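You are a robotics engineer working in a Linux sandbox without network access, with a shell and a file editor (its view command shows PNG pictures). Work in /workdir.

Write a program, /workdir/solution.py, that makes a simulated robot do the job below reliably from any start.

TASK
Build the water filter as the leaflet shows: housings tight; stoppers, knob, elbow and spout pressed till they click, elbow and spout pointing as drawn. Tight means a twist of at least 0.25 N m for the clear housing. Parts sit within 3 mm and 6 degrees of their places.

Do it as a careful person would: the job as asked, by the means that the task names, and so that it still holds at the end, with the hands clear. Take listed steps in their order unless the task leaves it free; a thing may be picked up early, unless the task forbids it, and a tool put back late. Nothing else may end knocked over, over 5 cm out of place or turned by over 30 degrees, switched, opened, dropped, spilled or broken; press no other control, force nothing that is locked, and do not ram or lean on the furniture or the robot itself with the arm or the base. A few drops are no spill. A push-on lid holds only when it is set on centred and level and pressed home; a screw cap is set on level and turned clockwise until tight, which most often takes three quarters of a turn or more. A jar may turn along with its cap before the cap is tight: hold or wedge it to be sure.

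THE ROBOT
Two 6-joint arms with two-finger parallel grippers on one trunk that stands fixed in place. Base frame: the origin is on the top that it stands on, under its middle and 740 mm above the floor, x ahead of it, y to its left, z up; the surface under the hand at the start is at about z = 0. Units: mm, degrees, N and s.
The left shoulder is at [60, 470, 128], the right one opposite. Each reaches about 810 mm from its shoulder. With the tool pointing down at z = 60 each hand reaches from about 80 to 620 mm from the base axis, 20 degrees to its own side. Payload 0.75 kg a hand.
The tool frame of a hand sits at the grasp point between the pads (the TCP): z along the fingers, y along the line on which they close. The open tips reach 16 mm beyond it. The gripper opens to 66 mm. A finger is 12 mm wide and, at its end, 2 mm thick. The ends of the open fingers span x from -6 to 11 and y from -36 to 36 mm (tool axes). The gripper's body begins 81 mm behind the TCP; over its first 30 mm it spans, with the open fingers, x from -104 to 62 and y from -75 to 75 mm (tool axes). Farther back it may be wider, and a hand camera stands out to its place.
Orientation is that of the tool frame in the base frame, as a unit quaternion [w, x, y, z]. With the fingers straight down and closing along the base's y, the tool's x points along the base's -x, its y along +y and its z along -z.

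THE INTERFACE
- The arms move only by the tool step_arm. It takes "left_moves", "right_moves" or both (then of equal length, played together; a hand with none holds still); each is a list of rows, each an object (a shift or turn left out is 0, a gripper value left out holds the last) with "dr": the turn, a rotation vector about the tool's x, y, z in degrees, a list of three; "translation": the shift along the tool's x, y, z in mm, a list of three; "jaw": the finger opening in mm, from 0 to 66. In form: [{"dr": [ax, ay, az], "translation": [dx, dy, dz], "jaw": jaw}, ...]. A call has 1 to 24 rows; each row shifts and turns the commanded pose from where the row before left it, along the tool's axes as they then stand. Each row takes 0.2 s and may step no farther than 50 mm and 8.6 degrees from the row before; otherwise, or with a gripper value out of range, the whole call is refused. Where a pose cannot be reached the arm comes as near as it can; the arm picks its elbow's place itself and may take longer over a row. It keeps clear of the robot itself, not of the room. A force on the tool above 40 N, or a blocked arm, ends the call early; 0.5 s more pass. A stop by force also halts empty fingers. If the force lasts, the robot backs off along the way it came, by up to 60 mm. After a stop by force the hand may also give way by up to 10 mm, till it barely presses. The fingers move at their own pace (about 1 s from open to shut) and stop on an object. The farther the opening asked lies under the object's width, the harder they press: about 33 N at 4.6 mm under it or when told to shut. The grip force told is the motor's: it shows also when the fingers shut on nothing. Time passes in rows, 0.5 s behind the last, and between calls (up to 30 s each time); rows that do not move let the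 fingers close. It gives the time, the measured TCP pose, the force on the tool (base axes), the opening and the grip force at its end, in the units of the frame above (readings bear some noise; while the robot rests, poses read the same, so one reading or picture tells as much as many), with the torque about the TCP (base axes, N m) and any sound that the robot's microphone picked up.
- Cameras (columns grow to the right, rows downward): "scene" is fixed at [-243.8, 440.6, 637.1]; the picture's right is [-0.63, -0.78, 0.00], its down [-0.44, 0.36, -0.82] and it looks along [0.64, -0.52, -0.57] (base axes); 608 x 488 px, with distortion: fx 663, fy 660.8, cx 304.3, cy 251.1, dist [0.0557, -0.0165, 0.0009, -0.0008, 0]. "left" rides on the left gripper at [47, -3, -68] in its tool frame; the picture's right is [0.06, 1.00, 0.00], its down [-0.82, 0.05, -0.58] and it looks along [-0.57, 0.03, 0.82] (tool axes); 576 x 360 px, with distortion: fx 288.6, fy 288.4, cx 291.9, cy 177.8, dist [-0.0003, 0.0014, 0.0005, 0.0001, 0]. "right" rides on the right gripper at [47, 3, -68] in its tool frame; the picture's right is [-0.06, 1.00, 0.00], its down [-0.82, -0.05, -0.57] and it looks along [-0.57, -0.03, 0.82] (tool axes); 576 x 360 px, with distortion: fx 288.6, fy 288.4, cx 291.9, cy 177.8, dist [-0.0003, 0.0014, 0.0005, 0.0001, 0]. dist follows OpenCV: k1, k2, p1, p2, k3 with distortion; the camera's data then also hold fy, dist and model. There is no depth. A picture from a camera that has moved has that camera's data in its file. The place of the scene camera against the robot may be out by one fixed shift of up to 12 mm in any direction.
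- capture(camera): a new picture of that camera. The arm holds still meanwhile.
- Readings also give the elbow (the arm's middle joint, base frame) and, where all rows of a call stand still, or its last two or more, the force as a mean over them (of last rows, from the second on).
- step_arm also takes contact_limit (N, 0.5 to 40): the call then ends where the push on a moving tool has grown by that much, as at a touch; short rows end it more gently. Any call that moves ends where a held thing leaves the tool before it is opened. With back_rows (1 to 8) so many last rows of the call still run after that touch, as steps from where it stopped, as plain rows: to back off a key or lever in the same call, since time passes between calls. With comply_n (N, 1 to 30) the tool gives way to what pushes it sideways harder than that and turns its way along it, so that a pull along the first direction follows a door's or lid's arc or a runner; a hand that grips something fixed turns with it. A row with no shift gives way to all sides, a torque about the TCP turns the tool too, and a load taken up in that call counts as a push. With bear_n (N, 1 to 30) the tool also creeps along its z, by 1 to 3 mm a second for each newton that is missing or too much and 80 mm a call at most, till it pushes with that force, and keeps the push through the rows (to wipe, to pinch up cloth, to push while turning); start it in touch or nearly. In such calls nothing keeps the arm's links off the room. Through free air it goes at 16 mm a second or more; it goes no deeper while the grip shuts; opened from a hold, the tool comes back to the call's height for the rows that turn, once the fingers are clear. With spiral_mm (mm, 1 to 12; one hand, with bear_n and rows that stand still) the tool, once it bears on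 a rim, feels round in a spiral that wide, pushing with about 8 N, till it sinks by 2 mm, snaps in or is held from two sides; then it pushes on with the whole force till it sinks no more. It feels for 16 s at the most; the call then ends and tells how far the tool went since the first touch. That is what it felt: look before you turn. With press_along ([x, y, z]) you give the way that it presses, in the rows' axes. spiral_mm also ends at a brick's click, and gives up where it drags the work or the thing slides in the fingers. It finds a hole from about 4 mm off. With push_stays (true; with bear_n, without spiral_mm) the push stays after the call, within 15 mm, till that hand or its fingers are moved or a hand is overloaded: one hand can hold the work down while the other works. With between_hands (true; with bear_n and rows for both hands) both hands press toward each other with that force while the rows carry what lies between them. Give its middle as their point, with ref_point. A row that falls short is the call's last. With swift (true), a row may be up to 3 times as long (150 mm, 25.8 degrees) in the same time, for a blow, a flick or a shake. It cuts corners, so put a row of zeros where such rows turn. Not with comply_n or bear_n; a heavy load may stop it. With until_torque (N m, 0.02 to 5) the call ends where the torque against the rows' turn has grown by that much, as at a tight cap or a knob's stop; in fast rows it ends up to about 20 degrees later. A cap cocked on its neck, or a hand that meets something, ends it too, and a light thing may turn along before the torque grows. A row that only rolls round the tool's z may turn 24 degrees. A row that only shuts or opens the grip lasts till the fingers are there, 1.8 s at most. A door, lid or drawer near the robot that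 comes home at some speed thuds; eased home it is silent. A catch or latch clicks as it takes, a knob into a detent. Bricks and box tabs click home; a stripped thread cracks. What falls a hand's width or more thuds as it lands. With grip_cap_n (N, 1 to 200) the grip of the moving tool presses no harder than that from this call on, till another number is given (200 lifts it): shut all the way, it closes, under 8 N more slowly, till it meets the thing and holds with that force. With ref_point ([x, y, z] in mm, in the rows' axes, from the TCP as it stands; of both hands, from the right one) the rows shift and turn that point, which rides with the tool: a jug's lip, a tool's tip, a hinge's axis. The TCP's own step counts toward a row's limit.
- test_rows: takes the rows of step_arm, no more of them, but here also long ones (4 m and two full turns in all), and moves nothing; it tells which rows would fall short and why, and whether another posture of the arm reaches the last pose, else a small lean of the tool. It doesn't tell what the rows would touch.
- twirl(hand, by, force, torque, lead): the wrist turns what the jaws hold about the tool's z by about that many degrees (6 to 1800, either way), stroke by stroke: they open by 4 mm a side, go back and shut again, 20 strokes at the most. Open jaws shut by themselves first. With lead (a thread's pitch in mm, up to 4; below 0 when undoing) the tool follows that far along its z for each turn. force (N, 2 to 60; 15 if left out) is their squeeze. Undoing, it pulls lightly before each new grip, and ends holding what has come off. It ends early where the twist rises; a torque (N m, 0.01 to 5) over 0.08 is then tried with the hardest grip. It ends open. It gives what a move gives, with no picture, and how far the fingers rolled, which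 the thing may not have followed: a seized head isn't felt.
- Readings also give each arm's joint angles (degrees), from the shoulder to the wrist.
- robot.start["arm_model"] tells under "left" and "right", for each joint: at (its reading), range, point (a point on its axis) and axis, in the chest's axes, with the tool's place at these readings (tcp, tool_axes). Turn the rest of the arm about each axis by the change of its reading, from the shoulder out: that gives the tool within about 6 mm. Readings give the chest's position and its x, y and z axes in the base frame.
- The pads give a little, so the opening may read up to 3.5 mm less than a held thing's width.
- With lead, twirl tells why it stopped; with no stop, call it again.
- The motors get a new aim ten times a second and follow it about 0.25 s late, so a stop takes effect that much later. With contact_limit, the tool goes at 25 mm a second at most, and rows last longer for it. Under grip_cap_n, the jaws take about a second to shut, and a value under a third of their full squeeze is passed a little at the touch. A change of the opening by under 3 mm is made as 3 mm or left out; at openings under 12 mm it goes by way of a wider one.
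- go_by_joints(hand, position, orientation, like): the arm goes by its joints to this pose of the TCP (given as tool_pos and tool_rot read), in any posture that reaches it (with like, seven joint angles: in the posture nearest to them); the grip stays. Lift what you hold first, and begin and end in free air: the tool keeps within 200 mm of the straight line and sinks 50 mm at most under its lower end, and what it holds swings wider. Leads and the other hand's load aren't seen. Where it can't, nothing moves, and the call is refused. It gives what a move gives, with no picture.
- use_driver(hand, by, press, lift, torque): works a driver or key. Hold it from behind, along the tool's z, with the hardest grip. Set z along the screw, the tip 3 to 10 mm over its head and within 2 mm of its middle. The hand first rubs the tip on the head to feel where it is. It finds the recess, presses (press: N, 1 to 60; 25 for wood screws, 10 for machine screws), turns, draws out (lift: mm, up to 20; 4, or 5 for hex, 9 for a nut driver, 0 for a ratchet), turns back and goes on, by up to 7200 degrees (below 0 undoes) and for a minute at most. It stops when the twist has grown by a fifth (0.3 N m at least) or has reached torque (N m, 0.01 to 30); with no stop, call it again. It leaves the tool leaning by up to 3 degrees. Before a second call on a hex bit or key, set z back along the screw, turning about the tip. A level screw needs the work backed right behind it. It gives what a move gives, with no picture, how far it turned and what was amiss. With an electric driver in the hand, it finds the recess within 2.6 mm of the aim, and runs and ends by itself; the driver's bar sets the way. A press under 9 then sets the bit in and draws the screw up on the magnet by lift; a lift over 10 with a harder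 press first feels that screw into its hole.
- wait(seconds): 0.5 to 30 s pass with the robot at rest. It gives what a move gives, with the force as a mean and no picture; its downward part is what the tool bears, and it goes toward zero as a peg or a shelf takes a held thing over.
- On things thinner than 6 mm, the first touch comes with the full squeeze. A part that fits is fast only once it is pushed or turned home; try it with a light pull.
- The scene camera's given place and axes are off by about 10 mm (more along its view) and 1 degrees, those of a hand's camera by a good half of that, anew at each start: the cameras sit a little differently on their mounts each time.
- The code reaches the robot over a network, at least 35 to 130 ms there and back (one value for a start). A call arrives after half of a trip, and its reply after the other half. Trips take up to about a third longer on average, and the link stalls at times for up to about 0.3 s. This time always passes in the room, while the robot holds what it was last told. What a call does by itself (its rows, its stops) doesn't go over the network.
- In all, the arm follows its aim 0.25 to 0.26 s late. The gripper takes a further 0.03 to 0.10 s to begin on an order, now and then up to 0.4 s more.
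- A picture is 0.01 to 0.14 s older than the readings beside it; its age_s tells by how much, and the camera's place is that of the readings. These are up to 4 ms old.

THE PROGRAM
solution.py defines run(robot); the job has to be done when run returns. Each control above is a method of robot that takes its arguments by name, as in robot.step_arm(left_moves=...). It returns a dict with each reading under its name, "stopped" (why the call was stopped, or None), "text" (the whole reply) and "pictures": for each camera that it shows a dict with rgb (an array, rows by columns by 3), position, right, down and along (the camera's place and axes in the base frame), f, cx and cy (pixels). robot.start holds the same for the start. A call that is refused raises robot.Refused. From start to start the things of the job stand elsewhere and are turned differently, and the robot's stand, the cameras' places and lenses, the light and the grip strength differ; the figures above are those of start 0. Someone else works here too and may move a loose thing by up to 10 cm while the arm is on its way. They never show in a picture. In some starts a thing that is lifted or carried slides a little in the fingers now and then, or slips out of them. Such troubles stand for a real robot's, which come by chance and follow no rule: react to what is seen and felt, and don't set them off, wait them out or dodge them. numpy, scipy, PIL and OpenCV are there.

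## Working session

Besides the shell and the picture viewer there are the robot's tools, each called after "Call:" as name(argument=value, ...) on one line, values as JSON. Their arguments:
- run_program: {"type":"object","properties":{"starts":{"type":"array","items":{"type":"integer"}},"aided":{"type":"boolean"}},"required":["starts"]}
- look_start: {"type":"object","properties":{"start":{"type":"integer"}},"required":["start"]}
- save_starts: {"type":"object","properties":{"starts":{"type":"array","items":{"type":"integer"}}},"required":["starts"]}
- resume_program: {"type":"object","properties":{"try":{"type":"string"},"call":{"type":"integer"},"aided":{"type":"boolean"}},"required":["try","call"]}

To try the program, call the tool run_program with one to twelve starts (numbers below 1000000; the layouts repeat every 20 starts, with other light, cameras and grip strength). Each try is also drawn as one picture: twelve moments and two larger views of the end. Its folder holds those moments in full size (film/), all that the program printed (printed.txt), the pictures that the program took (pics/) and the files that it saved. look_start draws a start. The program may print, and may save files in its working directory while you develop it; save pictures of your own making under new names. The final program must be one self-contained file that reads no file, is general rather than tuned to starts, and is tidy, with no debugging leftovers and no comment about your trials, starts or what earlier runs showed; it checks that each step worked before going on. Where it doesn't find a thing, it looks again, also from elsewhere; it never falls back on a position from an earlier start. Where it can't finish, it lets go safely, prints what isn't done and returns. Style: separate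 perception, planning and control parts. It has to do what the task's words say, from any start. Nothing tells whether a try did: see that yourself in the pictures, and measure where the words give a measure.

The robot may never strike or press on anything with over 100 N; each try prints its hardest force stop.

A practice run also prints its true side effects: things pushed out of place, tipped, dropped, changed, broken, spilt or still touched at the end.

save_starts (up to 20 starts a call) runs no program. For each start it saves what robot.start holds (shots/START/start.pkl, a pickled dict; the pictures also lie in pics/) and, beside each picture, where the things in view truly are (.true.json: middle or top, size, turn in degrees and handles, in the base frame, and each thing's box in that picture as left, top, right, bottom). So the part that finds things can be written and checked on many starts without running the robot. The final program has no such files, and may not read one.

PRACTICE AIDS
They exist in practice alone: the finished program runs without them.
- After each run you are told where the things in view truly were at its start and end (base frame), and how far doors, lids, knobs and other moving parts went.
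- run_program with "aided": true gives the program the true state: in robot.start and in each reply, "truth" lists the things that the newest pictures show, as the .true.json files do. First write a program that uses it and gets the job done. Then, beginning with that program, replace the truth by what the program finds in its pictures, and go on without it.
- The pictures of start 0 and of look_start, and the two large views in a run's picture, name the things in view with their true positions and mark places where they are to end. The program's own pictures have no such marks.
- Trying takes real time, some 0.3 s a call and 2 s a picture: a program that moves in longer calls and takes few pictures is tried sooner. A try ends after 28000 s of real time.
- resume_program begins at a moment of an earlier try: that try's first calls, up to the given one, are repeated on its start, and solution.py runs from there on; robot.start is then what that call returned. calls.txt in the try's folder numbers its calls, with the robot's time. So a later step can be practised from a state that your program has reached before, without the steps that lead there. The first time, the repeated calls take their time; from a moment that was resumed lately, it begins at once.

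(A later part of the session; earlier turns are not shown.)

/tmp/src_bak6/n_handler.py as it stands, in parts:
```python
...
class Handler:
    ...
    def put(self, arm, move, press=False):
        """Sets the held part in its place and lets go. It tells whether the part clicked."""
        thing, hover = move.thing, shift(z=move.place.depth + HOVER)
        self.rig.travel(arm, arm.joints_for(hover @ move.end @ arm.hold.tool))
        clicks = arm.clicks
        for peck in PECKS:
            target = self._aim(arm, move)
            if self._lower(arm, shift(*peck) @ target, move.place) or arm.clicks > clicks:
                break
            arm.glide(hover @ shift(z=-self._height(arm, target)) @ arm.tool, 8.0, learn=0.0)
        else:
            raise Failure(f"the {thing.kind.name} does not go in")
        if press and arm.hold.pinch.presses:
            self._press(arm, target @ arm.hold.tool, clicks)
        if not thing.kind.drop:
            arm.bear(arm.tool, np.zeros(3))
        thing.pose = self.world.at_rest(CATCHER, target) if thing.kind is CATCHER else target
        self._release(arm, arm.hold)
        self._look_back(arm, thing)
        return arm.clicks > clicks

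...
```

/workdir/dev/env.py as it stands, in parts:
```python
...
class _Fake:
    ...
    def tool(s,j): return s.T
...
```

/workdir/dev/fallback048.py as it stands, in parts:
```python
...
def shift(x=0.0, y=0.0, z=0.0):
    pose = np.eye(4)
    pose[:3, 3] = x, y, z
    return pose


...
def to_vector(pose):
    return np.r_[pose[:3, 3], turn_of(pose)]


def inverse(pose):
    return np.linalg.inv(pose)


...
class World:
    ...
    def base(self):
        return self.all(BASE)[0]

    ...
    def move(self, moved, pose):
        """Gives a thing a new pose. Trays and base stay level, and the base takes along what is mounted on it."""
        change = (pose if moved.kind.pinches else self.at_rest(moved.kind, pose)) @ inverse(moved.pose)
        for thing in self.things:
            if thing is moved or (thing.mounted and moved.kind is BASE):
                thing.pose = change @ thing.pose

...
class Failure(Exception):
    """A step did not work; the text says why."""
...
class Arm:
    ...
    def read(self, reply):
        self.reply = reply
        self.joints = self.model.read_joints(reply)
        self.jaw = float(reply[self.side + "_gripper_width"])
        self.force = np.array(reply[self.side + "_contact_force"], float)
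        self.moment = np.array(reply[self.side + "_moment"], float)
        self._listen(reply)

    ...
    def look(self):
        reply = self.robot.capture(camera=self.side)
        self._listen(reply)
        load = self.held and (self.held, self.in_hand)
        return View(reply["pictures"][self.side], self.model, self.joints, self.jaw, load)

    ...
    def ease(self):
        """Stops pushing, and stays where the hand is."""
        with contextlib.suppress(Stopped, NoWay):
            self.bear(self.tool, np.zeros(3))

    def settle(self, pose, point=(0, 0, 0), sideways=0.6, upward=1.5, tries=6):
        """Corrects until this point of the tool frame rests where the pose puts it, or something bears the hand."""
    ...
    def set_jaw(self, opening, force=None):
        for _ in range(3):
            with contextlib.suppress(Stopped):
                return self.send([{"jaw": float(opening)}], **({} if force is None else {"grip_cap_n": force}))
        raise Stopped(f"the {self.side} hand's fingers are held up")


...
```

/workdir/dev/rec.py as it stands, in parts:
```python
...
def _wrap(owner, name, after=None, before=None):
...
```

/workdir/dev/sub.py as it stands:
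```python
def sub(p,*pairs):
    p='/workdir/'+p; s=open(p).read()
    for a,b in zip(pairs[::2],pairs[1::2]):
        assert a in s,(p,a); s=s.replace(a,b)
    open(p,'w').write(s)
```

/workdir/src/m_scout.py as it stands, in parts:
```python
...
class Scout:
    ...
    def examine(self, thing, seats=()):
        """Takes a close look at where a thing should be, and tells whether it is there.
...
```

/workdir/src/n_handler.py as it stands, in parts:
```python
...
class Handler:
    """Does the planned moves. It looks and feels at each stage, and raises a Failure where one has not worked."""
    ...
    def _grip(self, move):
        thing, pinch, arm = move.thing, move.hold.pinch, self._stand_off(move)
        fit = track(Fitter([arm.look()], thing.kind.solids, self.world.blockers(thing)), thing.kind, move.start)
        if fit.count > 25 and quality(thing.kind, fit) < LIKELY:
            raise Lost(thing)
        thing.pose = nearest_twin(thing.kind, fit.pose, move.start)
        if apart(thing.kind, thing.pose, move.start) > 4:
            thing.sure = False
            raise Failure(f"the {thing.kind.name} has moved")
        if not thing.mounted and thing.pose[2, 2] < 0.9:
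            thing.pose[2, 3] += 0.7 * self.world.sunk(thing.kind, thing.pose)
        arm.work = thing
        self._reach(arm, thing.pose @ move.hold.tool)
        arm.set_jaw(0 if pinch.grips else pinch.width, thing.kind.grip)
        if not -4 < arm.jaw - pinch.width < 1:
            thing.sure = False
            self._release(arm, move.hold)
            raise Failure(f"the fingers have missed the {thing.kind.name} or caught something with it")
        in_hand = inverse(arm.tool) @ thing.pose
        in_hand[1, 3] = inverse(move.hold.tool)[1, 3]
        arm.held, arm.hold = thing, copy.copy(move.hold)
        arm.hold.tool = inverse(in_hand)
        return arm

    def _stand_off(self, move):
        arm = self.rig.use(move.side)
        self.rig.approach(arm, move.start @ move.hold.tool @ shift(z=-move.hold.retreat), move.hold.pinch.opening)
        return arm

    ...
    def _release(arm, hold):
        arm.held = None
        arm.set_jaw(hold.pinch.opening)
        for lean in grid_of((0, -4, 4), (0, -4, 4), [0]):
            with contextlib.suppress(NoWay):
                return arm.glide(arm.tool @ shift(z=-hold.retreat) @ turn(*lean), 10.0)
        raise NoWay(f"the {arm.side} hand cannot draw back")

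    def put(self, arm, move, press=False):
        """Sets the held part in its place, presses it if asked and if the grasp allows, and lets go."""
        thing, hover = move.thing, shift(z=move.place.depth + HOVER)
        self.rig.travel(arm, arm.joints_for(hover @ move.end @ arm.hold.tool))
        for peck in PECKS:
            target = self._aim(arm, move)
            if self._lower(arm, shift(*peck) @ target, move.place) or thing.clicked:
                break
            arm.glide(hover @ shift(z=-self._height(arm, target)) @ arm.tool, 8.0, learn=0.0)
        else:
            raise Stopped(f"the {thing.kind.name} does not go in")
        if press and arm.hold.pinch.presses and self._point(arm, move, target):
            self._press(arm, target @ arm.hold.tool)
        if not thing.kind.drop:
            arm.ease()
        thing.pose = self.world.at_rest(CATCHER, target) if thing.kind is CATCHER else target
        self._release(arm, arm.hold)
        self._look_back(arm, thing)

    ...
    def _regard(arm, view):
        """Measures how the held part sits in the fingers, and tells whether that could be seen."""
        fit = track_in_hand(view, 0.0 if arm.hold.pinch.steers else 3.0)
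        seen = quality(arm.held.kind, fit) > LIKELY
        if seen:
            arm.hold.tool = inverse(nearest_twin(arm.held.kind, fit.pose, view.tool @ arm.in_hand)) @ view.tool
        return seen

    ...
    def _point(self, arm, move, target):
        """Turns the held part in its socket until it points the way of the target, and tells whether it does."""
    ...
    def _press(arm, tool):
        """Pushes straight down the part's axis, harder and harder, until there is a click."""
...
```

```bash
cd /workdir && cp -r src /tmp/src_052 && python3 - <<'E'
exec(open('/workdir/dev/sub.py').read())
sub('src/n_handler.py',
'''        thing, pinch, arm = move.thing, move.hold.pinch, self._stand_off(move)
''','''        thing, arm = move.thing, self._stand_off(move)
''',
'''        arm.set_jaw(0 if pinch.grips else pinch.width, thing.kind.grip)
        if not -4 < arm.jaw - pinch.width < 1:
            thing.sure = False
            self._release(arm, move.hold)
            raise Failure(f"the fingers have missed the {thing.kind.name} or caught something with it")
        in_hand = inverse(arm.tool) @ thing.pose
        in_hand[1, 3] = inverse(move.hold.tool)[1, 3]
        arm.held, arm.hold = thing, copy.copy(move.hold)
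        arm.hold.tool = inverse(in_hand)
        return arm
''','''        self._close(arm, thing, move.hold)
        return arm

    def _close(self, arm, thing, hold):
        arm.set_jaw(0 if hold.pinch.grips else hold.pinch.width, thing.kind.grip)
        if not -4 < arm.jaw - hold.pinch.width < 1:
            thing.sure = False
            self._release(arm, hold)
            raise Failure(f"the fingers have missed the {thing.kind.name} or caught something with it")
        in_hand = inverse(arm.tool) @ thing.pose
        in_hand[1, 3] = inverse(hold.tool)[1, 3]
        arm.held, arm.hold = thing, copy.copy(hold)
        arm.hold.tool = inverse(in_hand)

    def _grip_anew(self, arm, hold):
        """Gets the planned hold back on a part that has slid in the fingers and now stands in its socket."""
        thing = arm.held
        arm.ease()
        thing.pose, thing.sure, arm.held = arm.tool @ arm.in_hand, False, None
        arm.set_jaw(hold.pinch.opening)
        arm.settle(thing.pose @ hold.tool, sideways=1.0, tries=4)
        self._close(arm, thing, hold)
        self._regard(arm, arm.look())
''',
'''        if press and arm.hold.pinch.presses and self._point(arm, move, target):
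            self._press(arm, target @ arm.hold.tool)
''','''        if press and arm.hold.pinch.presses:
            if thing.kind is SPOUT and (arm.hold.tool - move.hold.tool)[2, 3] > 3.5:
                self._grip_anew(arm, move.hold)
            if self._point(arm, move, target):
                self._press(arm, target @ arm.hold.tool)
''')
E
cat dev/rec.py; for r in runs/052_start251 runs/047_start186 runs/047_start177; do grep -n "MOVE spout" $r/log.txt; done; cat dev/exp_last.py
```

```text
# ---- dev recorder ----
import pickle as _pickle, time as _time, traceback as _tb, sys as _sys, json as _json
np.set_printoptions(precision=1, suppress=True, linewidth=220)
_LOG = open('log.txt', 'w'); _VIEWS = open('views.pkl', 'wb'); _N = dict(calls=0, views=0, t=0, truth=None)
def log(*a):
    print(f"[{_N['calls']}]", *[round(float(x), 2) if isinstance(x, (float, np.floating)) else x for x in a], file=_LOG); _LOG.flush()
class Rec:
    def __init__(s, robot): s._r = robot; s.start = robot.start; s.Refused = robot.Refused; s.truth = robot.start.get('truth')
    def __getattr__(s, name):
        def call(**kw):
            if _N['calls'] > MAX_CALLS: raise RuntimeError('too many calls')
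            r = getattr(s._r, name)(**kw); _N['calls'] += 1; s.truth = _N['truth'] = r.get('truth'); _N['t'] = r.get('time', _N['t'])
            if name == 'capture':
                s.pic = list(r['pictures'].values())[0]
                if 'heard' in r.get('text', ''): log('CAPTURE', r['text'][:300])
            else:
                extra = [l for l in r['text'].split('\n') if l and not l.startswith(('left_', 'right_', 'chest', 'time', 'left joints allow', 'right joints allow', 'truth', 'stops so far'))]
                if extra or r['stopped']: log('<<', ' | '.join(extra)[:170])
            return r
        return call
def _wrap(owner, name, after=None, before=None):
    f = owner[name] if isinstance(owner, dict) else getattr(owner, name)
    def g(*a, **k):
        if before: before(*a, **k)
        r = f(*a, **k)
        if after: after(r, *a, **k)
        return r
    if isinstance(owner, dict): owner[name] = g
    else: setattr(owner, name, staticmethod(g) if isinstance(owner.__dict__[name], staticmethod) else g)
def _looked(v, self):
    v.number = _N['views']; _N['views'] += 1; pic = dict(self.robot.pic); pic['rgb'] = cv2.imencode('.jpg', np.asarray(pic['rgb']), [cv2.IMWRITE_JPEG_QUALITY, 98, cv2.IMWRITE_JPEG_SAMPLING_FACTOR, cv2.IMWRITE_JPEG_SAMPLING_FACTOR_444])[1]; W = _N['job'].world
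    _pickle.dump(dict(n=v.number, call=_N['calls'], tag=_sys._getframe(2).f_code.co_name, side=self.side, pic=pic, joints=v.joints, jaw=v.jaw, errors=self.model.errors.copy(), mount0=self.model.nominal_mount, truth=self.robot.truth,
                      load=self.held and (self.held.kind.name, self.in_hand), world=[(t.kind.name, t.pose.copy()) for t in W.things if t is not self.held and t.kind.rests]), _VIEWS); _VIEWS.flush()
_wrap(Arm, 'look', _looked)
_TN = {'white cartridge': 'sediment', 'black cartridge': 'carbon', 'orange cartridge': 'ceramic'}
def tstr(t):
    c = sorted([u for u in _N['truth'] or [] if _TN.get(t.kind.name, t.kind.name) in u['name']], key=lambda u: length(u['centre'] - t.middle))
    return f"TRUE {np.array(c[0]['centre'])} y{c[0]['yaw']} t{c[0]['tilt']}" if c else ''
def pstr(t): return f"{t.kind.name} {t.middle} y{wrap(heading(t.pose[:3, 0]) + 180):.0f} t{angle_between(t.pose[:3, 2], UP):.0f}"
def _fit(tag, kind, f, pose): log(' ', tag, f"v{_N['views'] - 1} q{quality(kind, f):.2f} n{f.count}", f.pose[:3, 3] - pose[:3, 3], turn_of(f.pose @ inverse(pose)))
_G = globals()
_wrap(_G, 'track', lambda f, fitter, kind, pose, reach=1: reach == 1 and _fit('track', kind, f, pose))
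_wrap(_G, 'track_socket', lambda f, fitter, pose, seat: log('  socket', f'{f.score:.2f} n{f.count}', (f.pose @ inverse(pose) @ seat - seat)[:3, 3], turn_of(f.pose @ inverse(pose))))
_wrap(_G, 'track_in_hand', lambda f, v, r: _fit('inhand', v.load[0].kind, f, v.tool @ v.load[1]))
_wrap(_G, 'track_roll', lambda f, fitter, kind, pose: _fit('rollfit', kind, f, pose))
_wrap(Handler, '_roll', lambda r, s, arm, m, t: log('  ROLL', r, tstr(Thing(arm.held.kind, t)), tstr(s.world.base)))
_wrap(Finder, 'find', lambda r, s, c, rad, *a, **k: log('  find', f"v{_N['views'] - 1} r{rad}", s.kind.name, [f"{s.merit(f):.2f} {pstr(Thing(s.kind, f.pose))[len(s.kind.name):]}" for f in r]))
_wrap(Handler, 'take', None, lambda s, m: log('MOVE', pstr(m.thing), m.side, f'w{m.hold.pinch.width} lean{m.hold.lean} cost{m.cost:.1f} ->', m.end[:3, 3], f'd{m.source.depth},{m.place.depth}', f"{_N['t']:.0f}s"))
_wrap(Handler, '_grip', lambda arm, s, m: log('  grip jaw', arm.jaw, arm.reply[arm.side + '_gripper_force'], 'off', to_vector(inverse(m.hold.tool) @ arm.hold.tool)[:3], tstr(m.thing)))
_wrap(Handler, '_lower', lambda r, s, arm, T, p: log('  lower', 'ok' if r else 'BLOCKED', (arm.tool @ arm.in_hand - T)[:3, 3], 'f', arm.force))
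_wrap(Arm, 'bear', lambda r, arm, pose, F, point=(0, 0, 0): F[2] < -5 and log('  bear', -F[2], apply(arm.tool, point), 'f', arm.force))
_wrap(Handler, '_look_back', lambda r, s, arm, t: log('  put', pstr(t), 'sure' if t.sure else 'UNSURE', tstr(t)))
_TW = []
_wrap(Screwing, 'make_stroke', lambda r, s: s.tight and log('  stroke', s.arm.side, s.stroke, 'lean', s.hold.lean, 'free', np.round(100 * np.array(s.free_twists)).astype(int)))
_wrap(Screwing, '_turn_to', lambda r, s, *a, **k: _TW.append(round(100 * s.arm.moment[2])))
_wrap(Screwing, '_wind_up', lambda r, s: log('  windup', round(s.turned), s.tight, _TW), lambda s: _TW.__init__([round(100 * s.arm.moment[2])]))
_wrap(Handler, 'screw', lambda r, *a: log('SCREWED', r))
_wrap(Handler, 'press_home', lambda r, *a: log('POKE', a[1].clicked))
for _n in ('pressing_stance', 'steering_stance'): _wrap(Planner, _n, lambda m, s, t, _n=_n: log('STANCE', _n[:5], pstr(t), 'askew', min(askew(t, q) for q in s.world.seats(t.kind)), m.side, f'w{m.hold.pinch.width} lean{m.hold.lean} cost{m.cost:.1f}'))
_wrap(Scout, 'examine', lambda r, s, t, *a: log('EXAMINE', r, pstr(t), tstr(t)))
_wrap(Scout, 'search', None, lambda s, t: log('SEARCH', pstr(t), tstr(t)))
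_wrap(Job, '_recover', None, lambda s, e: log('FAILURE', repr(e), [f.name for f in _tb.extract_tb(e.__traceback__) if f.name != 'g'][2:]))
def _snapshot(job, *a):
    arms = [dict({k: getattr(a, k) for k in ('command', 'goal', 'sag', 'leaning', 'joints', 'jaw')}, E=a.model.errors, M=a.model.nominal_mount) for a in job.rig.arms.values()]
    _pickle.dump((_N['calls'], [(t.kind.name, t.pose, t.mounted, t.sure) for t in job.world.things], arms, [[(k.name, p) for k, p in s] for s in job.open_steps]), _SNAPS); _SNAPS.flush()
_SNAPS = open('snaps.pkl', 'wb'); _wrap(Job, '_advance', None, _snapshot)
_wrap(Job, '__init__', lambda r, s, robot: _N.update(job=s))
def restore(robot, folder, call):
    f = open(f'/workdir/runs/{folder}/snaps.pkl', 'rb'); K = {k.name: k for k in list(_G.values()) + CARTRIDGES if isinstance(k, Kind)}
    while (d := _pickle.load(f))[0] < call: pass
    assert d[0] == call, d[0]
    robot.start = _pickle.load(open('/workdir/shots/0/start.pkl', 'rb')); job = Job(robot); W = job.world; W.things = []; _N['calls'] = call
    for n, p, m, s in [e for e in d[1] if e[0] in K]: t = W.add(K[n], p); t.mounted, t.sure = m, s
    for a, s in zip(job.rig.arms.values(), d[2]): a.model.nominal_mount = s.pop('M'); a.model.set_errors(s.pop('E')); a.__dict__.update(s)
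    job.open_steps = [[(K[n], p) for n, p in s] for s in d[3]]; return job
_run = run
def run(robot):
    robot = Rec(robot); t = _time.process_time()
    try:
        if not RESUME: return _run(robot)
        job = restore(robot, *RESUME); EXPERIMENT(job); job.stand_clear()
    except GiveUp as e: log('GIVEUP', e)
    except Exception: log(_tb.format_exc()); print('dev: exception')
    finally: log('END', f"{_N['t']:.0f}s cpu {_time.process_time() - t:.0f}s views {_N['views']}")
MAX_CALLS = 1700; RESUME = None; EXPERIMENT = Job.build
224:[755] MOVE spout [ 360.  -398.4   79.3] y-90 t3 right w9 lean30 cost8.1 -> [413.1  15.9  34.3] d16.0,16.0 1178s
198:[720] MOVE spout [ 353.6 -393.2   78.1] y-90 t3 right w9 lean20 cost6.8 -> [398.3 -60.3  34.3] d20.0,16.0 1144s
209:[775] MOVE spout [ 359.2 -394.5   78.5] y-90 t4 right w9 lean10 cost6.6 -> [386.2 -55.4  34.3] d16.0,16.0 1207s
253:[906] MOVE spout [350.8 -31.  111.7] y-40 t2 right w9 lean20 cost6.7 -> [384.7 -57.9  34.3] d16.0,16.0 1342s
_build = Job.build
def _late(job):
    W = job.world
    for kind, seat in job.open_steps[3]: W.add(kind, W.base.pose @ seat @ shift(z=-9)).mounted = True
    del job.open_steps[:5]
    _build(job); job.scout.examine(W.base)
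Job.build = _late
# practice only: lets parts fall on purpose, to exercise the search and the regrasps
_travel = Rig.travel; _DROPPED = set(); _RNG = np.random.default_rng()
def _dropping(self, arm, joints):
    t = arm.held
    if t and t not in _DROPPED and _sys._getframe(1).f_code.co_name == 'put' and _RNG.random() < P_DROP:
        _DROPPED.add(t)
        stop = Router(self.world, arm.model, arm.balls, t).route(arm.goal, joints)[0]
        way = length((stop - arm.goal) * (9, 7, 6, 3, 4, 1.8))
        arm.follow([arm.goal + (stop - arm.goal) * min(1, _RNG.uniform(0, 1) ** 2 * 350 / way)], 40.0)
        arm.held = None; t.pose = arm.tool @ arm.in_hand; log('DROP', pstr(t))
        arm.set_jaw(min(66, arm.jaw + 14))
        t.pose[2, 3] -= apply(t.pose, t.kind.skin)[:, 2].min()
        raise Lost(t)
    return _travel(self, arm, joints)
Rig.travel = _dropping
P_DROP=1; MAX_CALLS=650
```

```bash
cd /workdir && cat > dev/exp_slid.py <<'E'
_build = Job.build
def _late(job):
    W = job.world
    for kind, seat in job.open_steps[3]: W.add(kind, W.base.pose @ seat @ shift(z=-9)).mounted = True
    del job.open_steps[:5]
    _build(job); job.scout.examine(W.base)
Job.build = _late
_reach0 = Handler._reach
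def _high(arm, tool):
    up = 9.0 if any(f.name == 'take' for f in _tb.extract_stack()) and tool[2, 3] < 66 else 0.0
    return _reach0(arm, shift(z=up) @ tool)
Handler._reach = staticmethod(_high)
_wrap(Handler, '_grip_anew', lambda r, s, arm, hold: log('ANEW', to_vector(inverse(hold.tool) @ arm.hold.tool), arm.jaw))
MAX_CALLS=650
E
cp dev/exp_slid.py dev/exp.py
```

```text
(no output)
```

Call:
run_program(starts=[251,186,177,163,162,189,213,178], aided=true)

```text
start 251: the program ran to its end; ended at 295 s after 126 calls; force stops 0; side effects: none; picture: runs/053_start251/film.png
truly, at the start (base frame, mm): filter base middle [293.0, 7.0, 33.0], turned 26.0 degrees; seal ring middle [266.0, 374.0, 14.0], turned -90.0 degrees; sediment cartridge middle [443.0, 206.0, 49.0], turned -90.0 degrees; seal ring middle [266.0, 290.0, 14.0], turned -90.0 degrees; carbon cartridge middle [443.0, 374.0, 49.0], turned -90.0 degrees; seal ring middle [266.0, 206.0, 14.0], turned -90.0 degrees; ceramic cartridge middle [443.0, 290.0, 49.0], turned -90.0 degrees; drip catcher middle [263.0, -390.0, 14.0], turned -90.0 degrees; green stopper middle [363.0, 374.0, 13.0], turned -90.0 degrees; clear housing middle [446.0, -266.0, 72.0], turned -90.0 degrees; green stopper middle [334.0, 327.0, 13.0], turned 64.0 degrees; clear housing middle [446.0, -350.0, 72.0], turned -90.0 degrees; green stopper middle [331.0, 231.0, 13.0], turned -13.0 degrees; clear housing middle [446.0, -434.0, 72.0], turned -90.0 degrees; inlet elbow middle [353.0, -245.0, 12.0], turned 6.0 degrees; valve knob middle [298.0, -312.0, 13.0], turned 121.0 degrees
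truly, at the end (base frame, mm): filter base middle [292.0, 6.0, 33.0], turned 25.0 degrees; seal ring middle [266.0, 374.0, 14.0], turned -90.0 degrees; sediment cartridge middle [443.0, 206.0, 49.0], turned -90.0 degrees; seal ring middle [266.0, 290.0, 14.0], turned -90.0 degrees; carbon cartridge middle [443.0, 374.0, 49.0], turned -90.0 degrees; seal ring middle [266.0, 206.0, 14.0], turned -90.0 degrees; ceramic cartridge middle [443.0, 290.0, 49.0], turned -90.0 degrees; drip catcher middle [261.0, -389.0, 14.0], turned -90.0 degrees; green stopper middle [363.0, 374.0, 13.0], turned -90.0 degrees; clear housing middle [445.0, -266.0, 72.0], turned -90.0 degrees; green stopper middle [334.0, 327.0, 13.0], turned 64.0 degrees; clear housing middle [444.0, -350.0, 72.0], turned -90.0 degrees; green stopper middle [331.0, 231.0, 13.0], turned -13.0 degrees; clear housing middle [444.0, -434.0, 72.0], turned -90.0 degrees; inlet elbow middle [352.0, -245.0, 12.0], turned 5.0 degrees; valve knob middle [297.0, -311.0, 13.0], turned 121.0 degrees

start 186: the program ran to its end; ended at 247 s after 110 calls; force stops 0; side effects: none; picture: runs/053_start186/film.png
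truly, at the start (base frame, mm): filter base middle [282.0, -28.0, 33.0], turned 7.0 degrees; seal ring middle [266.0, 374.0, 14.0], turned -90.0 degrees; sediment cartridge middle [443.0, 206.0, 49.0], turned -90.0 degrees; seal ring middle [266.0, 290.0, 14.0], turned -90.0 degrees; carbon cartridge middle [443.0, 374.0, 49.0], turned -90.0 degrees; seal ring middle [266.0, 206.0, 14.0], turned -90.0 degrees; ceramic cartridge middle [443.0, 290.0, 49.0], turned -90.0 degrees; drip catcher middle [285.0, -413.0, 14.0], turned 144.0 degrees; green stopper middle [363.0, 374.0, 13.0], turned -90.0 degrees; clear housing middle [446.0, -266.0, 72.0], turned -90.0 degrees; green stopper middle [363.0, 290.0, 13.0], turned -90.0 degrees; clear housing middle [446.0, -350.0, 72.0], turned -90.0 degrees; green stopper middle [384.0, 225.0, 13.0], turned -143.0 degrees; clear housing middle [446.0, -434.0, 72.0], turned -90.0 degrees; inlet elbow middle [327.0, -292.0, 12.0], turned -114.0 degrees; valve knob middle [298.0, -249.0, 13.0], turned -155.0 degrees
truly, at the end (base frame, mm): filter base middle [281.0, -28.0, 33.0], turned 6.0 degrees; seal ring middle [266.0, 374.0, 14.0], turned -90.0 degrees; sediment cartridge middle [443.0, 206.0, 49.0], turned -90.0 degrees; seal ring middle [266.0, 290.0, 14.0], turned -90.0 degrees; carbon cartridge middle [443.0, 374.0, 49.0], turned -90.0 degrees; seal ring middle [266.0, 206.0, 14.0], turned -90.0 degrees; ceramic cartridge middle [443.0, 290.0, 49.0], turned -90.0 degrees; drip catcher middle [283.0, -411.0, 14.0], turned 143.0 degrees; green stopper middle [363.0, 374.0, 13.0], turned -90.0 degrees; clear housing middle [445.0, -266.0, 72.0], turned -91.0 degrees; green stopper middle [363.0, 290.0, 13.0],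 turned -90.0 degrees; clear housing middle [444.0, -350.0, 72.0], turned -91.0 degrees; green stopper middle [384.0, 225.0, 13.0], turned -143.0 degrees; clear housing middle [443.0, -434.0, 72.0], turned -91.0 degrees; inlet elbow middle [326.0, -291.0, 12.0], turned -114.0 degrees; valve knob middle [297.0, -247.0, 13.0], turned -155.0 degrees

start 177: the program ran to its end; ended at 260 s after 120 calls; force stops 0; side effects: none; picture: runs/053_start177/film.png
truly, at the start (base frame, mm): filter base middle [272.0, -12.0, 33.0], turned 0.0 degrees; seal ring middle [263.0, 371.0, 14.0], turned -92.0 degrees; sediment cartridge middle [433.0, 196.0, 49.0], turned -92.0 degrees; seal ring middle [259.0, 287.0, 14.0], turned -92.0 degrees; carbon cartridge middle [439.0, 364.0, 49.0], turned -92.0 degrees; seal ring middle [256.0, 203.0, 14.0], turned -92.0 degrees; ceramic cartridge middle [436.0, 280.0, 49.0], turned -92.0 degrees; drip catcher middle [292.0, -350.0, 14.0], turned 111.0 degrees; green stopper middle [359.0, 367.0, 13.0], turned -92.0 degrees; clear housing middle [446.0, -266.0, 72.0], turned -90.0 degrees; green stopper middle [383.0, 221.0, 13.0], turned -90.0 degrees; clear housing middle [446.0, -350.0, 72.0], turned -90.0 degrees; green stopper middle [326.0, 218.0, 13.0], turned -72.0 degrees; clear housing middle [446.0, -434.0, 72.0], turned -90.0 degrees; inlet elbow middle [386.0, -246.0, 12.0], turned -120.0 degrees; valve knob middle [264.0, -239.0, 13.0], turned 42.0 degrees
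truly, at the end (base frame, mm): filter base middle [272.0, -12.0, 33.0], turned 0.0 degrees; seal ring middle [263.0, 371.0, 14.0], turned -92.0 degrees; seal ring middle [259.0, 287.0, 14.0], turned -92.0 degrees; carbon cartridge middle [439.0, 364.0, 49.0], turned -92.0 degrees; seal ring middle [256.0, 203.0, 14.0], turned -92.0 degrees; drip catcher middle [292.0, -350.0, 14.0], turned 111.0 degrees; green stopper middle [359.0, 367.0, 13.0], turned -92.0 degrees; clear housing middle [446.0, -266.0, 72.0], turned -90.0 degrees; green stopper middle [383.0, 221.0, 13.0], turned -90.0 degrees; clear housing middle [446.0, -350.0, 72.0], turned -90.0 degrees; green stopper middle [326.0, 218.0, 13.0], turned -72.0 degrees; clear housing middle [446.0, -434.0, 72.0], turned -90.0 degrees; inlet elbow middle [385.0, -246.0, 12.0], turned -120.0 degrees; valve knob middle [264.0, -239.0, 13.0], turned 42.0 degrees; spout middle [348.0, -55.0, 110.0], turned 0.0 degrees; parts tray middle [348.0, -350.0, 12.0], turned -90.0 degrees

start 163: the program ran to its end; ended at 294 s after 132 calls; force stops 0; side effects: none; picture: runs/053_start163/film.png
truly, at the start (base frame, mm): filter base middle [353.0, -4.0, 33.0], turned 169.0 degrees; seal ring middle [309.0, 391.0, 14.0], turned -90.0 degrees; sediment cartridge middle [485.0, 222.0, 49.0], turned -90.0 degrees; seal ring middle [309.0, 307.0, 14.0], turned -90.0 degrees; carbon cartridge middle [486.0, 390.0, 49.0], turned -90.0 degrees; seal ring middle [308.0, 223.0, 14.0], turned -90.0 degrees; ceramic cartridge middle [486.0, 306.0, 49.0], turned -90.0 degrees; drip catcher middle [323.0, -356.0, 14.0], turned 152.0 degrees; green stopper middle [406.0, 390.0, 13.0], turned -90.0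 degrees; clear housing middle [493.0, -261.0, 72.0], turned -90.0 degrees; green stopper middle [415.0, 151.0, 9.0], turned -179.0 degrees; clear housing middle [494.0, -345.0, 72.0], turned -90.0 degrees; green stopper middle [384.0, 335.0, 13.0], turned 139.0 degrees; clear housing middle [494.0, -429.0, 72.0], turned -90.0 degrees; inlet elbow middle [415.0, -293.0, 12.0], turned -52.0 degrees; valve knob middle [352.0, -278.0, 13.0], turned 77.0 degrees
truly, at the end (base frame, mm): filter base middle [353.0, -5.0, 33.0], turned 169.0 degrees; seal ring middle [309.0, 391.0, 14.0], turned -90.0 degrees; sediment cartridge middle [485.0, 222.0, 49.0], turned -90.0 degrees; seal ring middle [309.0, 307.0, 14.0], turned -90.0 degrees; carbon cartridge middle [486.0, 390.0, 49.0], turned -90.0 degrees; seal ring middle [308.0, 223.0, 14.0], turned -90.0 degrees; ceramic cartridge middle [486.0, 306.0, 49.0], turned -90.0 degrees; drip catcher middle [323.0, -356.0, 14.0], turned 152.0 degrees; green stopper middle [406.0, 390.0, 13.0], turned -90.0 degrees; clear housing middle [493.0, -260.0, 72.0], turned -90.0 degrees; green stopper middle [415.0, 151.0, 9.0], turned -179.0 degrees; clear housing middle [494.0, -344.0, 72.0], turned -90.0 degrees; green stopper middle [384.0, 335.0, 13.0], turned 139.0 degrees; clear housing middle [494.0, -428.0, 72.0], turned -90.0 degrees; inlet elbow middle [415.0, -292.0, 12.0], turned -52.0 degrees; valve knob middle [352.0, -277.0, 13.0], turned 77.0 degrees

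start 162: the program ran to its end; ended at 277 s after 119 calls; force stops 0; side effects: none; picture: runs/053_start162/film.png
truly, at the start (base frame, mm): filter base middle [378.0, -105.0, 33.0], turned 3.0 degrees; seal ring middle [303.0, 331.0, 14.0], turned -87.0 degrees; sediment cartridge middle [488.0, 172.0, 49.0], turned -87.0 degrees; seal ring middle [307.0, 247.0, 14.0], turned -87.0 degrees; carbon cartridge middle [480.0, 340.0, 49.0], turned -87.0 degrees; seal ring middle [311.0, 163.0, 14.0], turned -87.0 degrees; ceramic cartridge middle [484.0, 256.0, 49.0], turned -87.0 degrees; drip catcher middle [309.0, -410.0, 14.0], turned -17.0 degrees; green stopper middle [400.0, 336.0, 13.0], turned -87.0 degrees; clear housing middle [496.0, -316.0, 72.0], turned -90.0 degrees; green stopper middle [320.0, 98.0, 12.0], turned -175.0 degrees; clear housing middle [496.0, -400.0, 72.0], turned -90.0 degrees; green stopper middle [428.0, 227.0, 13.0], turned -122.0 degrees; clear housing middle [496.0, -484.0, 72.0], turned -90.0 degrees; inlet elbow middle [423.0, -283.0, 14.0], turned -17.0 degrees; valve knob middle [313.0, -325.0, 13.0], turned -90.0 degrees
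truly, at the end (base frame, mm): filter base middle [378.0, -105.0, 33.0], turned 3.0 degrees; seal ring middle [303.0, 331.0, 14.0], turned -87.0 degrees; sediment cartridge middle [488.0, 172.0, 49.0], turned -87.0 degrees; seal ring middle [307.0, 247.0, 14.0], turned -87.0 degrees; carbon cartridge middle [480.0, 340.0, 49.0], turned -87.0 degrees; seal ring middle [311.0, 163.0, 14.0], turned -87.0 degrees; ceramic cartridge middle [484.0, 256.0, 49.0], turned -87.0 degrees; drip catcher middle [309.0, -410.0, 14.0], turned -17.0 degrees; green stopper middle [400.0, 336.0, 13.0], turned -87.0 degrees; clear housing middle [496.0, -316.0, 72.0], turned -90.0 degrees; green stopper middle [320.0, 98.0, 12.0], turned -175.0 degrees; clear housing middle [496.0, -400.0, 72.0], turned -90.0 degrees; green stopper middle [428.0, 227.0, 13.0], turned -122.0 degrees; clear housing middle [497.0, -484.0, 72.0], turned -90.0 degrees; inlet elbow middle [423.0, -283.0, 14.0], turned -17.0 degrees; valve knob middle [313.0, -325.0, 13.0], turned -90.0 degrees

start 189: the program ran to its end; ended at 249 s after 108 calls; force stops 0; side effects: none; picture: runs/053_start189/film.png
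truly, at the start (base frame, mm): filter base middle [326.0, -167.0, 33.0], turned -157.0 degrees; seal ring middle [316.0, 274.0, 14.0], turned -90.0 degrees; sediment cartridge middle [493.0, 106.0, 49.0], turned -90.0 degrees; seal ring middle [316.0, 190.0, 14.0], turned -90.0 degrees; carbon cartridge middle [493.0, 274.0, 49.0], turned -90.0 degrees; seal ring middle [316.0, 106.0, 14.0], turned -90.0 degrees; ceramic cartridge middle [493.0, 190.0, 49.0], turned -90.0 degrees; drip catcher middle [306.0, -509.0, 14.0], turned -130.0 degrees; green stopper middle [413.0, 274.0, 13.0], turned -90.0 degrees; clear housing middle [483.0, -360.0, 72.0], turned -88.0 degrees; green stopper middle [388.0, 72.0, 13.0], turned 80.0 degrees; clear housing middle [485.0, -444.0, 72.0], turned -88.0 degrees; green stopper middle [353.0, 42.0, 9.0], turned -103.0 degrees; clear housing middle [488.0, -528.0, 72.0], turned -88.0 degrees; inlet elbow middle [317.0, -423.0, 12.0], turned 150.0 degrees; valve knob middle [412.0, -365.0, 13.0], turned -83.0 degrees
truly, at the end (base frame, mm): filter base middle [326.0, -167.0, 33.0], turned -157.0 degrees; seal ring middle [316.0, 274.0, 14.0], turned -90.0 degrees; sediment cartridge middle [493.0, 106.0, 49.0], turned -90.0 degrees; seal ring middle [316.0, 190.0, 14.0], turned -90.0 degrees; carbon cartridge middle [493.0, 274.0, 49.0], turned -90.0 degrees; seal ring middle [316.0, 106.0, 14.0], turned -90.0 degrees; ceramic cartridge middle [493.0, 190.0, 49.0], turned -90.0 degrees; drip catcher middle [304.0, -508.0, 14.0], turned -130.0 degrees; green stopper middle [413.0, 274.0, 13.0], turned -90.0 degrees; clear housing middle [482.0, -359.0, 72.0], turned -89.0 degrees; green stopper middle [388.0, 72.0, 13.0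], turned 80.0 degrees; clear housing middle [484.0, -443.0, 72.0], turned -89.0 degrees; green stopper middle [353.0, 42.0, 9.0], turned -103.0 degrees; clear housing middle [486.0, -527.0, 72.0], turned -89.0 degrees; inlet elbow middle [316.0, -421.0, 12.0], turned 150.0 degrees; valve knob middle [411.0, -364.0, 13.0], turned -84.0 degrees

start 213: the program ran to its end; ended at 240 s after 107 calls; force stops 0; side effects: none; picture: runs/053_start213/film.png
truly, at the start (base frame, mm): filter base middle [355.0, -145.0, 33.0], turned 173.0 degrees; seal ring middle [299.0, 319.0, 14.0], turned -87.0 degrees; sediment cartridge middle [485.0, 161.0, 49.0], turned -87.0 degrees; seal ring middle [303.0, 235.0, 14.0], turned -87.0 degrees; carbon cartridge middle [475.0, 329.0, 49.0], turned -87.0 degrees; seal ring middle [308.0, 152.0, 14.0], turned -87.0 degrees; ceramic cartridge middle [480.0, 245.0, 49.0], turned -87.0 degrees; drip catcher middle [313.0, -440.0, 14.0], turned -90.0 degrees; green stopper middle [396.0, 325.0, 13.0], turned -87.0 degrees; clear housing middle [496.0, -316.0, 72.0], turned -90.0 degrees; green stopper middle [421.0, 208.0, 13.0], turned 97.0 degrees; clear housing middle [496.0, -400.0, 72.0], turned -90.0 degrees; green stopper middle [395.0, 125.0, 13.0], turned 91.0 degrees; clear housing middle [496.0, -484.0, 72.0], turned -90.0 degrees; inlet elbow middle [353.0, -369.0, 12.0], turned 39.0 degrees; valve knob middle [416.0, -315.0, 13.0], turned 120.0 degrees
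truly, at the end (base frame, mm): filter base middle [355.0, -145.0, 33.0], turned 173.0 degrees; seal ring middle [299.0, 319.0, 14.0], turned -87.0 degrees; sediment cartridge middle [485.0, 161.0, 49.0], turned -87.0 degrees; seal ring middle [303.0, 235.0, 14.0], turned -87.0 degrees; carbon cartridge middle [475.0, 329.0, 49.0], turned -87.0 degrees; seal ring middle [308.0, 152.0, 14.0], turned -87.0 degrees; ceramic cartridge middle [480.0, 245.0, 49.0], turned -87.0 degrees; drip catcher middle [311.0, -439.0, 14.0], turned -90.0 degrees; green stopper middle [396.0, 325.0, 13.0], turned -87.0 degrees; clear housing middle [495.0, -316.0, 72.0], turned -90.0 degrees; green stopper middle [421.0, 208.0, 13.0], turned 97.0 degrees; clear housing middle [494.0, -400.0, 72.0], turned -90.0 degrees; green stopper middle [395.0, 125.0, 13.0], turned 91.0 degrees; clear housing middle [494.0, -484.0, 72.0], turned -90.0 degrees; inlet elbow middle [351.0, -368.0, 12.0], turned 38.0 degrees; valve knob middle [415.0, -314.0, 13.0], turned 119.0 degrees

start 178: the program ran to its end; ended at 248 s after 113 calls; force stops 0; side effects: none; picture: runs/053_start178/film.png
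truly, at the start (base frame, mm): filter base middle [368.0, -138.0, 33.0], turned -78.0 degrees; seal ring middle [254.0, 310.0, 14.0], turned -89.0 degrees; sediment cartridge middle [433.0, 145.0, 49.0], turned -89.0 degrees; seal ring middle [255.0, 226.0, 14.0], turned -89.0 degrees; carbon cartridge middle [431.0, 313.0, 49.0], turned -89.0 degrees; seal ring middle [256.0, 142.0, 14.0], turned -89.0 degrees; ceramic cartridge middle [432.0, 229.0, 49.0], turned -89.0 degrees; drip catcher middle [263.0, -490.0, 14.0], turned -90.0 degrees; green stopper middle [351.0, 312.0, 13.0], turned -89.0 degrees; clear housing middle [446.0, -366.0, 72.0], turned -90.0 degrees; green stopper middle [376.0, 217.0, 13.0], turned -94.0 degrees; clear housing middle [446.0, -450.0, 72.0], turned -90.0 degrees; green stopper middle [342.0, 83.0, 9.0], turned 79.0 degrees; clear housing middle [446.0, -534.0, 72.0], turned -90.0 degrees; inlet elbow middle [315.0, -507.0, 12.0], turned -64.0 degrees; valve knob middle [296.0, -379.0, 13.0], turned -81.0 degrees
truly, at the end (base frame, mm): filter base middle [368.0, -138.0, 33.0], turned -78.0 degrees; seal ring middle [254.0, 310.0, 14.0], turned -89.0 degrees; sediment cartridge middle [433.0, 145.0, 49.0], turned -89.0 degrees; seal ring middle [255.0, 226.0, 14.0], turned -89.0 degrees; carbon cartridge middle [431.0, 313.0, 49.0], turned -89.0 degrees; seal ring middle [256.0, 142.0, 14.0], turned -89.0 degrees; ceramic cartridge middle [432.0, 229.0, 49.0], turned -89.0 degrees; drip catcher middle [262.0, -489.0, 14.0], turned -90.0 degrees; green stopper middle [351.0, 312.0, 13.0], turned -89.0 degrees; clear housing middle [446.0, -366.0, 72.0], turned -90.0 degrees; green stopper middle [376.0, 217.0, 13.0],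 turned -94.0 degrees; clear housing middle [445.0, -450.0, 72.0], turned -90.0 degrees; green stopper middle [342.0, 83.0, 9.0], turned 79.0 degrees; clear housing middle [445.0, -534.0, 72.0], turned -90.0 degrees; inlet elbow middle [315.0, -507.0, 12.0], turned -64.0 degrees; valve knob middle [296.0, -378.0, 13.0], turned -82.0 degrees
```

```bash
cd /workdir && for r in runs/053_*; do echo == $r; awk '/MOVE spout/{f=1} f' $r/log.txt | grep "MOVE\|FAILURE\|BLOCKED\|POKE\|ANEW\|ROLL\|EXAMINE\|STANCE\|grip jaw\|snap\|Error" | cut -c1-110; done
```

```text
== runs/053_start162
[49] MOVE spout [ 413.6 -443.8   77.9] y-90 t4 right w9 lean20 cost6.8 -> [ 501.  -143.1   34.6] d16.0,16.0 12
[61]   grip jaw 8.3 33.4 off [-0.3  0.3 -1.8] 
[86]   ROLL 2.97 TRUE [ 455. -149.  111.] y6.0 t1 TRUE [ 378. -105.   33.] y3.0 t0
[97]   ROLL 0.44 TRUE [ 456. -146.  111.] y3.0 t0 TRUE [ 378. -105.   33.] y3.0 t0
[99] << heard: snap
[111] EXAMINE True spout [ 458.2 -145.9  106.9] y3 t0 TRUE [ 456. -146.  110.] y3.0 t0
[118] EXAMINE True base [ 380.9 -105.    33.5] y-177 t0 TRUE [ 378. -105.   33.] y3.0 t0
== runs/053_start163
[48] MOVE spout [ 408.5 -392.2   78.3] y-90 t4 right w9 lean30 cost8.7 -> [246.5  60.2  34.2] d16.0,16.0 117s
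[57]   grip jaw 8.1 30.7 off [-0.3  0.5 -1.6] 
[80] ANEW [ 1.3  0.1 -2.1  0.6  0.9  1.9] 8.5
[89]   ROLL -1.3  TRUE [353.  -4.  33.] y169.0 t0
[99]   ROLL -3.25  TRUE [353.  -5.  33.] y169.0 t0
[108]   ROLL 0.44  TRUE [353.  -5.  33.] y169.0 t0
[111] << heard: snap
[123] EXAMINE True spout [287.3  52.8 108.6] y169 t0 
[131] EXAMINE True base [353.6  -6.4  33.5] y-11 t0 TRUE [353.  -5.  33.] y169.0 t0
== runs/053_start177
[49] MOVE spout [ 360.  -395.2   78.5] y-90 t3 right w9 lean10 cost6.7 -> [388.3 -54.9  34.5] d16.0,16.0 113s
[59]   grip jaw 8.4 32.8 off [-0.4  0.2 -1.3] 
[88]   ROLL 1.68  TRUE [272. -12.  33.] y0.0 t0
[97]   ROLL 0.49  TRUE [272. -12.  33.] y0.0 t0
[98] << heard: snap
[111] EXAMINE True spout [346.3 -55.3 108.5] y-0 t0 
[119] EXAMINE True base [269.7 -11.3  33.5] y-180 t0 TRUE [272. -12.  33.] y0.0 t0
== runs/053_start178
[49] MOVE spout [ 364.6 -493.4   78.6] y-90 t4 right w9 lean10 cost6.4 -> [ 353.9 -261.4   34.2] d16.0,16.0 11
[60]   grip jaw 8.3 32.8 off [ 0.4 -0.2 -0.8] 
[82] ANEW [ 2.4  0.3 -0.9  0.4 -0.6 -0. ] 8.3
[91]   ROLL -1.19  TRUE [ 368. -138.   33.] y-78.0 t0
[93] << heard: snap
[105] EXAMINE True spout [ 346.2 -221.3  109.6] y-78 t1 
[112] EXAMINE True base [ 371.4 -136.7   33.5] y102 t0 TRUE [ 368. -138.   33.] y-78.0 t0
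== runs/053_start186
[48] MOVE spout [ 353.1 -393.6   78.2] y-90 t4 right w9 lean20 cost6.8 -> [398.6 -58.3  34.3] d16.0,16.0 115s
[57]   grip jaw 8.4 32.5 off [-1.2  0.  -1.2] 
[85]   ROLL 0.97  TRUE [282. -28.  33.] y7.0 t0
[89] << heard: snap
[101] EXAMINE True spout [355.  -64.4 109.1] y7 t0 
[109] EXAMINE True base [275.9 -27.3  33.5] y-174 t0 TRUE [281. -28.  33.] y6.0 t0
== runs/053_start189
[50] MOVE spout [ 401.1 -490.    78.8] y-88 t3 right w9 lean10 cost6.4 -> [ 199.4 -171.4   34.5] d16.0,16.0 12
[59]   grip jaw 8.4 29.1 off [-0.2  0.1 -0.3] 
[85]   ROLL -0.52 TRUE [ 239. -156.  111.] y-157.0 t0 TRUE [ 326. -167.   33.] y-157.0 t0
[88] << heard: snap
[100] EXAMINE True spout [ 236.8 -157.1  109. ] y-158 t0 TRUE [ 239. -158.  110.] y-158.0 t0
[107] EXAMINE True base [ 325.  -166.    33.5] y23 t0 TRUE [ 326. -167.   33.] y-157.0 t0
== runs/053_start213
[50] MOVE spout [ 416.2 -445.3   77.5] y-90 t4 right w9 lean10 cost6.4 -> [248.6 -87.5  34.6] d16.0,16.0 117s
[58]   grip jaw 8.4 32.6 off [ 0.6 -0.  -1.1] 
[84]   ROLL -0.87  TRUE [ 355. -145.   33.] y173.0 t0
[87] << heard: snap
[99] EXAMINE True spout [289.2 -92.9 110. ] y173 t1 
[106] EXAMINE True base [ 360.2 -145.5   33.5] y-7 t0 TRUE [ 355. -145.   33.] y173.0 t0
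== runs/053_start251
[48] MOVE spout [ 360.1 -398.7   79. ] y-89 t2 right w9 lean30 cost8.2 -> [415.9  14.8  34.6] d16.0,16.0 118s
[56]   grip jaw 8.3 33.3 off [-3.7 -0.3 -0.9] 
[85]   ROLL -3.54  TRUE [293.   7.  33.] y25.0 t0
[98]   ROLL -0.37  TRUE [293.   7.  33.] y25.0 t0
[101] << heard: snap
[115] EXAMINE True spout [377.5  -6.1 107.6] y26 t0 
[125] EXAMINE True base [289.5   1.1  33.5] y-154 t0 TRUE [292.   6.  33.] y25.0 t0
```

```bash
cd /workdir && sed -i 's/tool\[2, 3\] < 66/tool[2, 3] < 76/' dev/exp_slid.py && cp dev/exp_slid.py dev/exp.py && rm -rf runs/053_*
```

```text
(no output)
```

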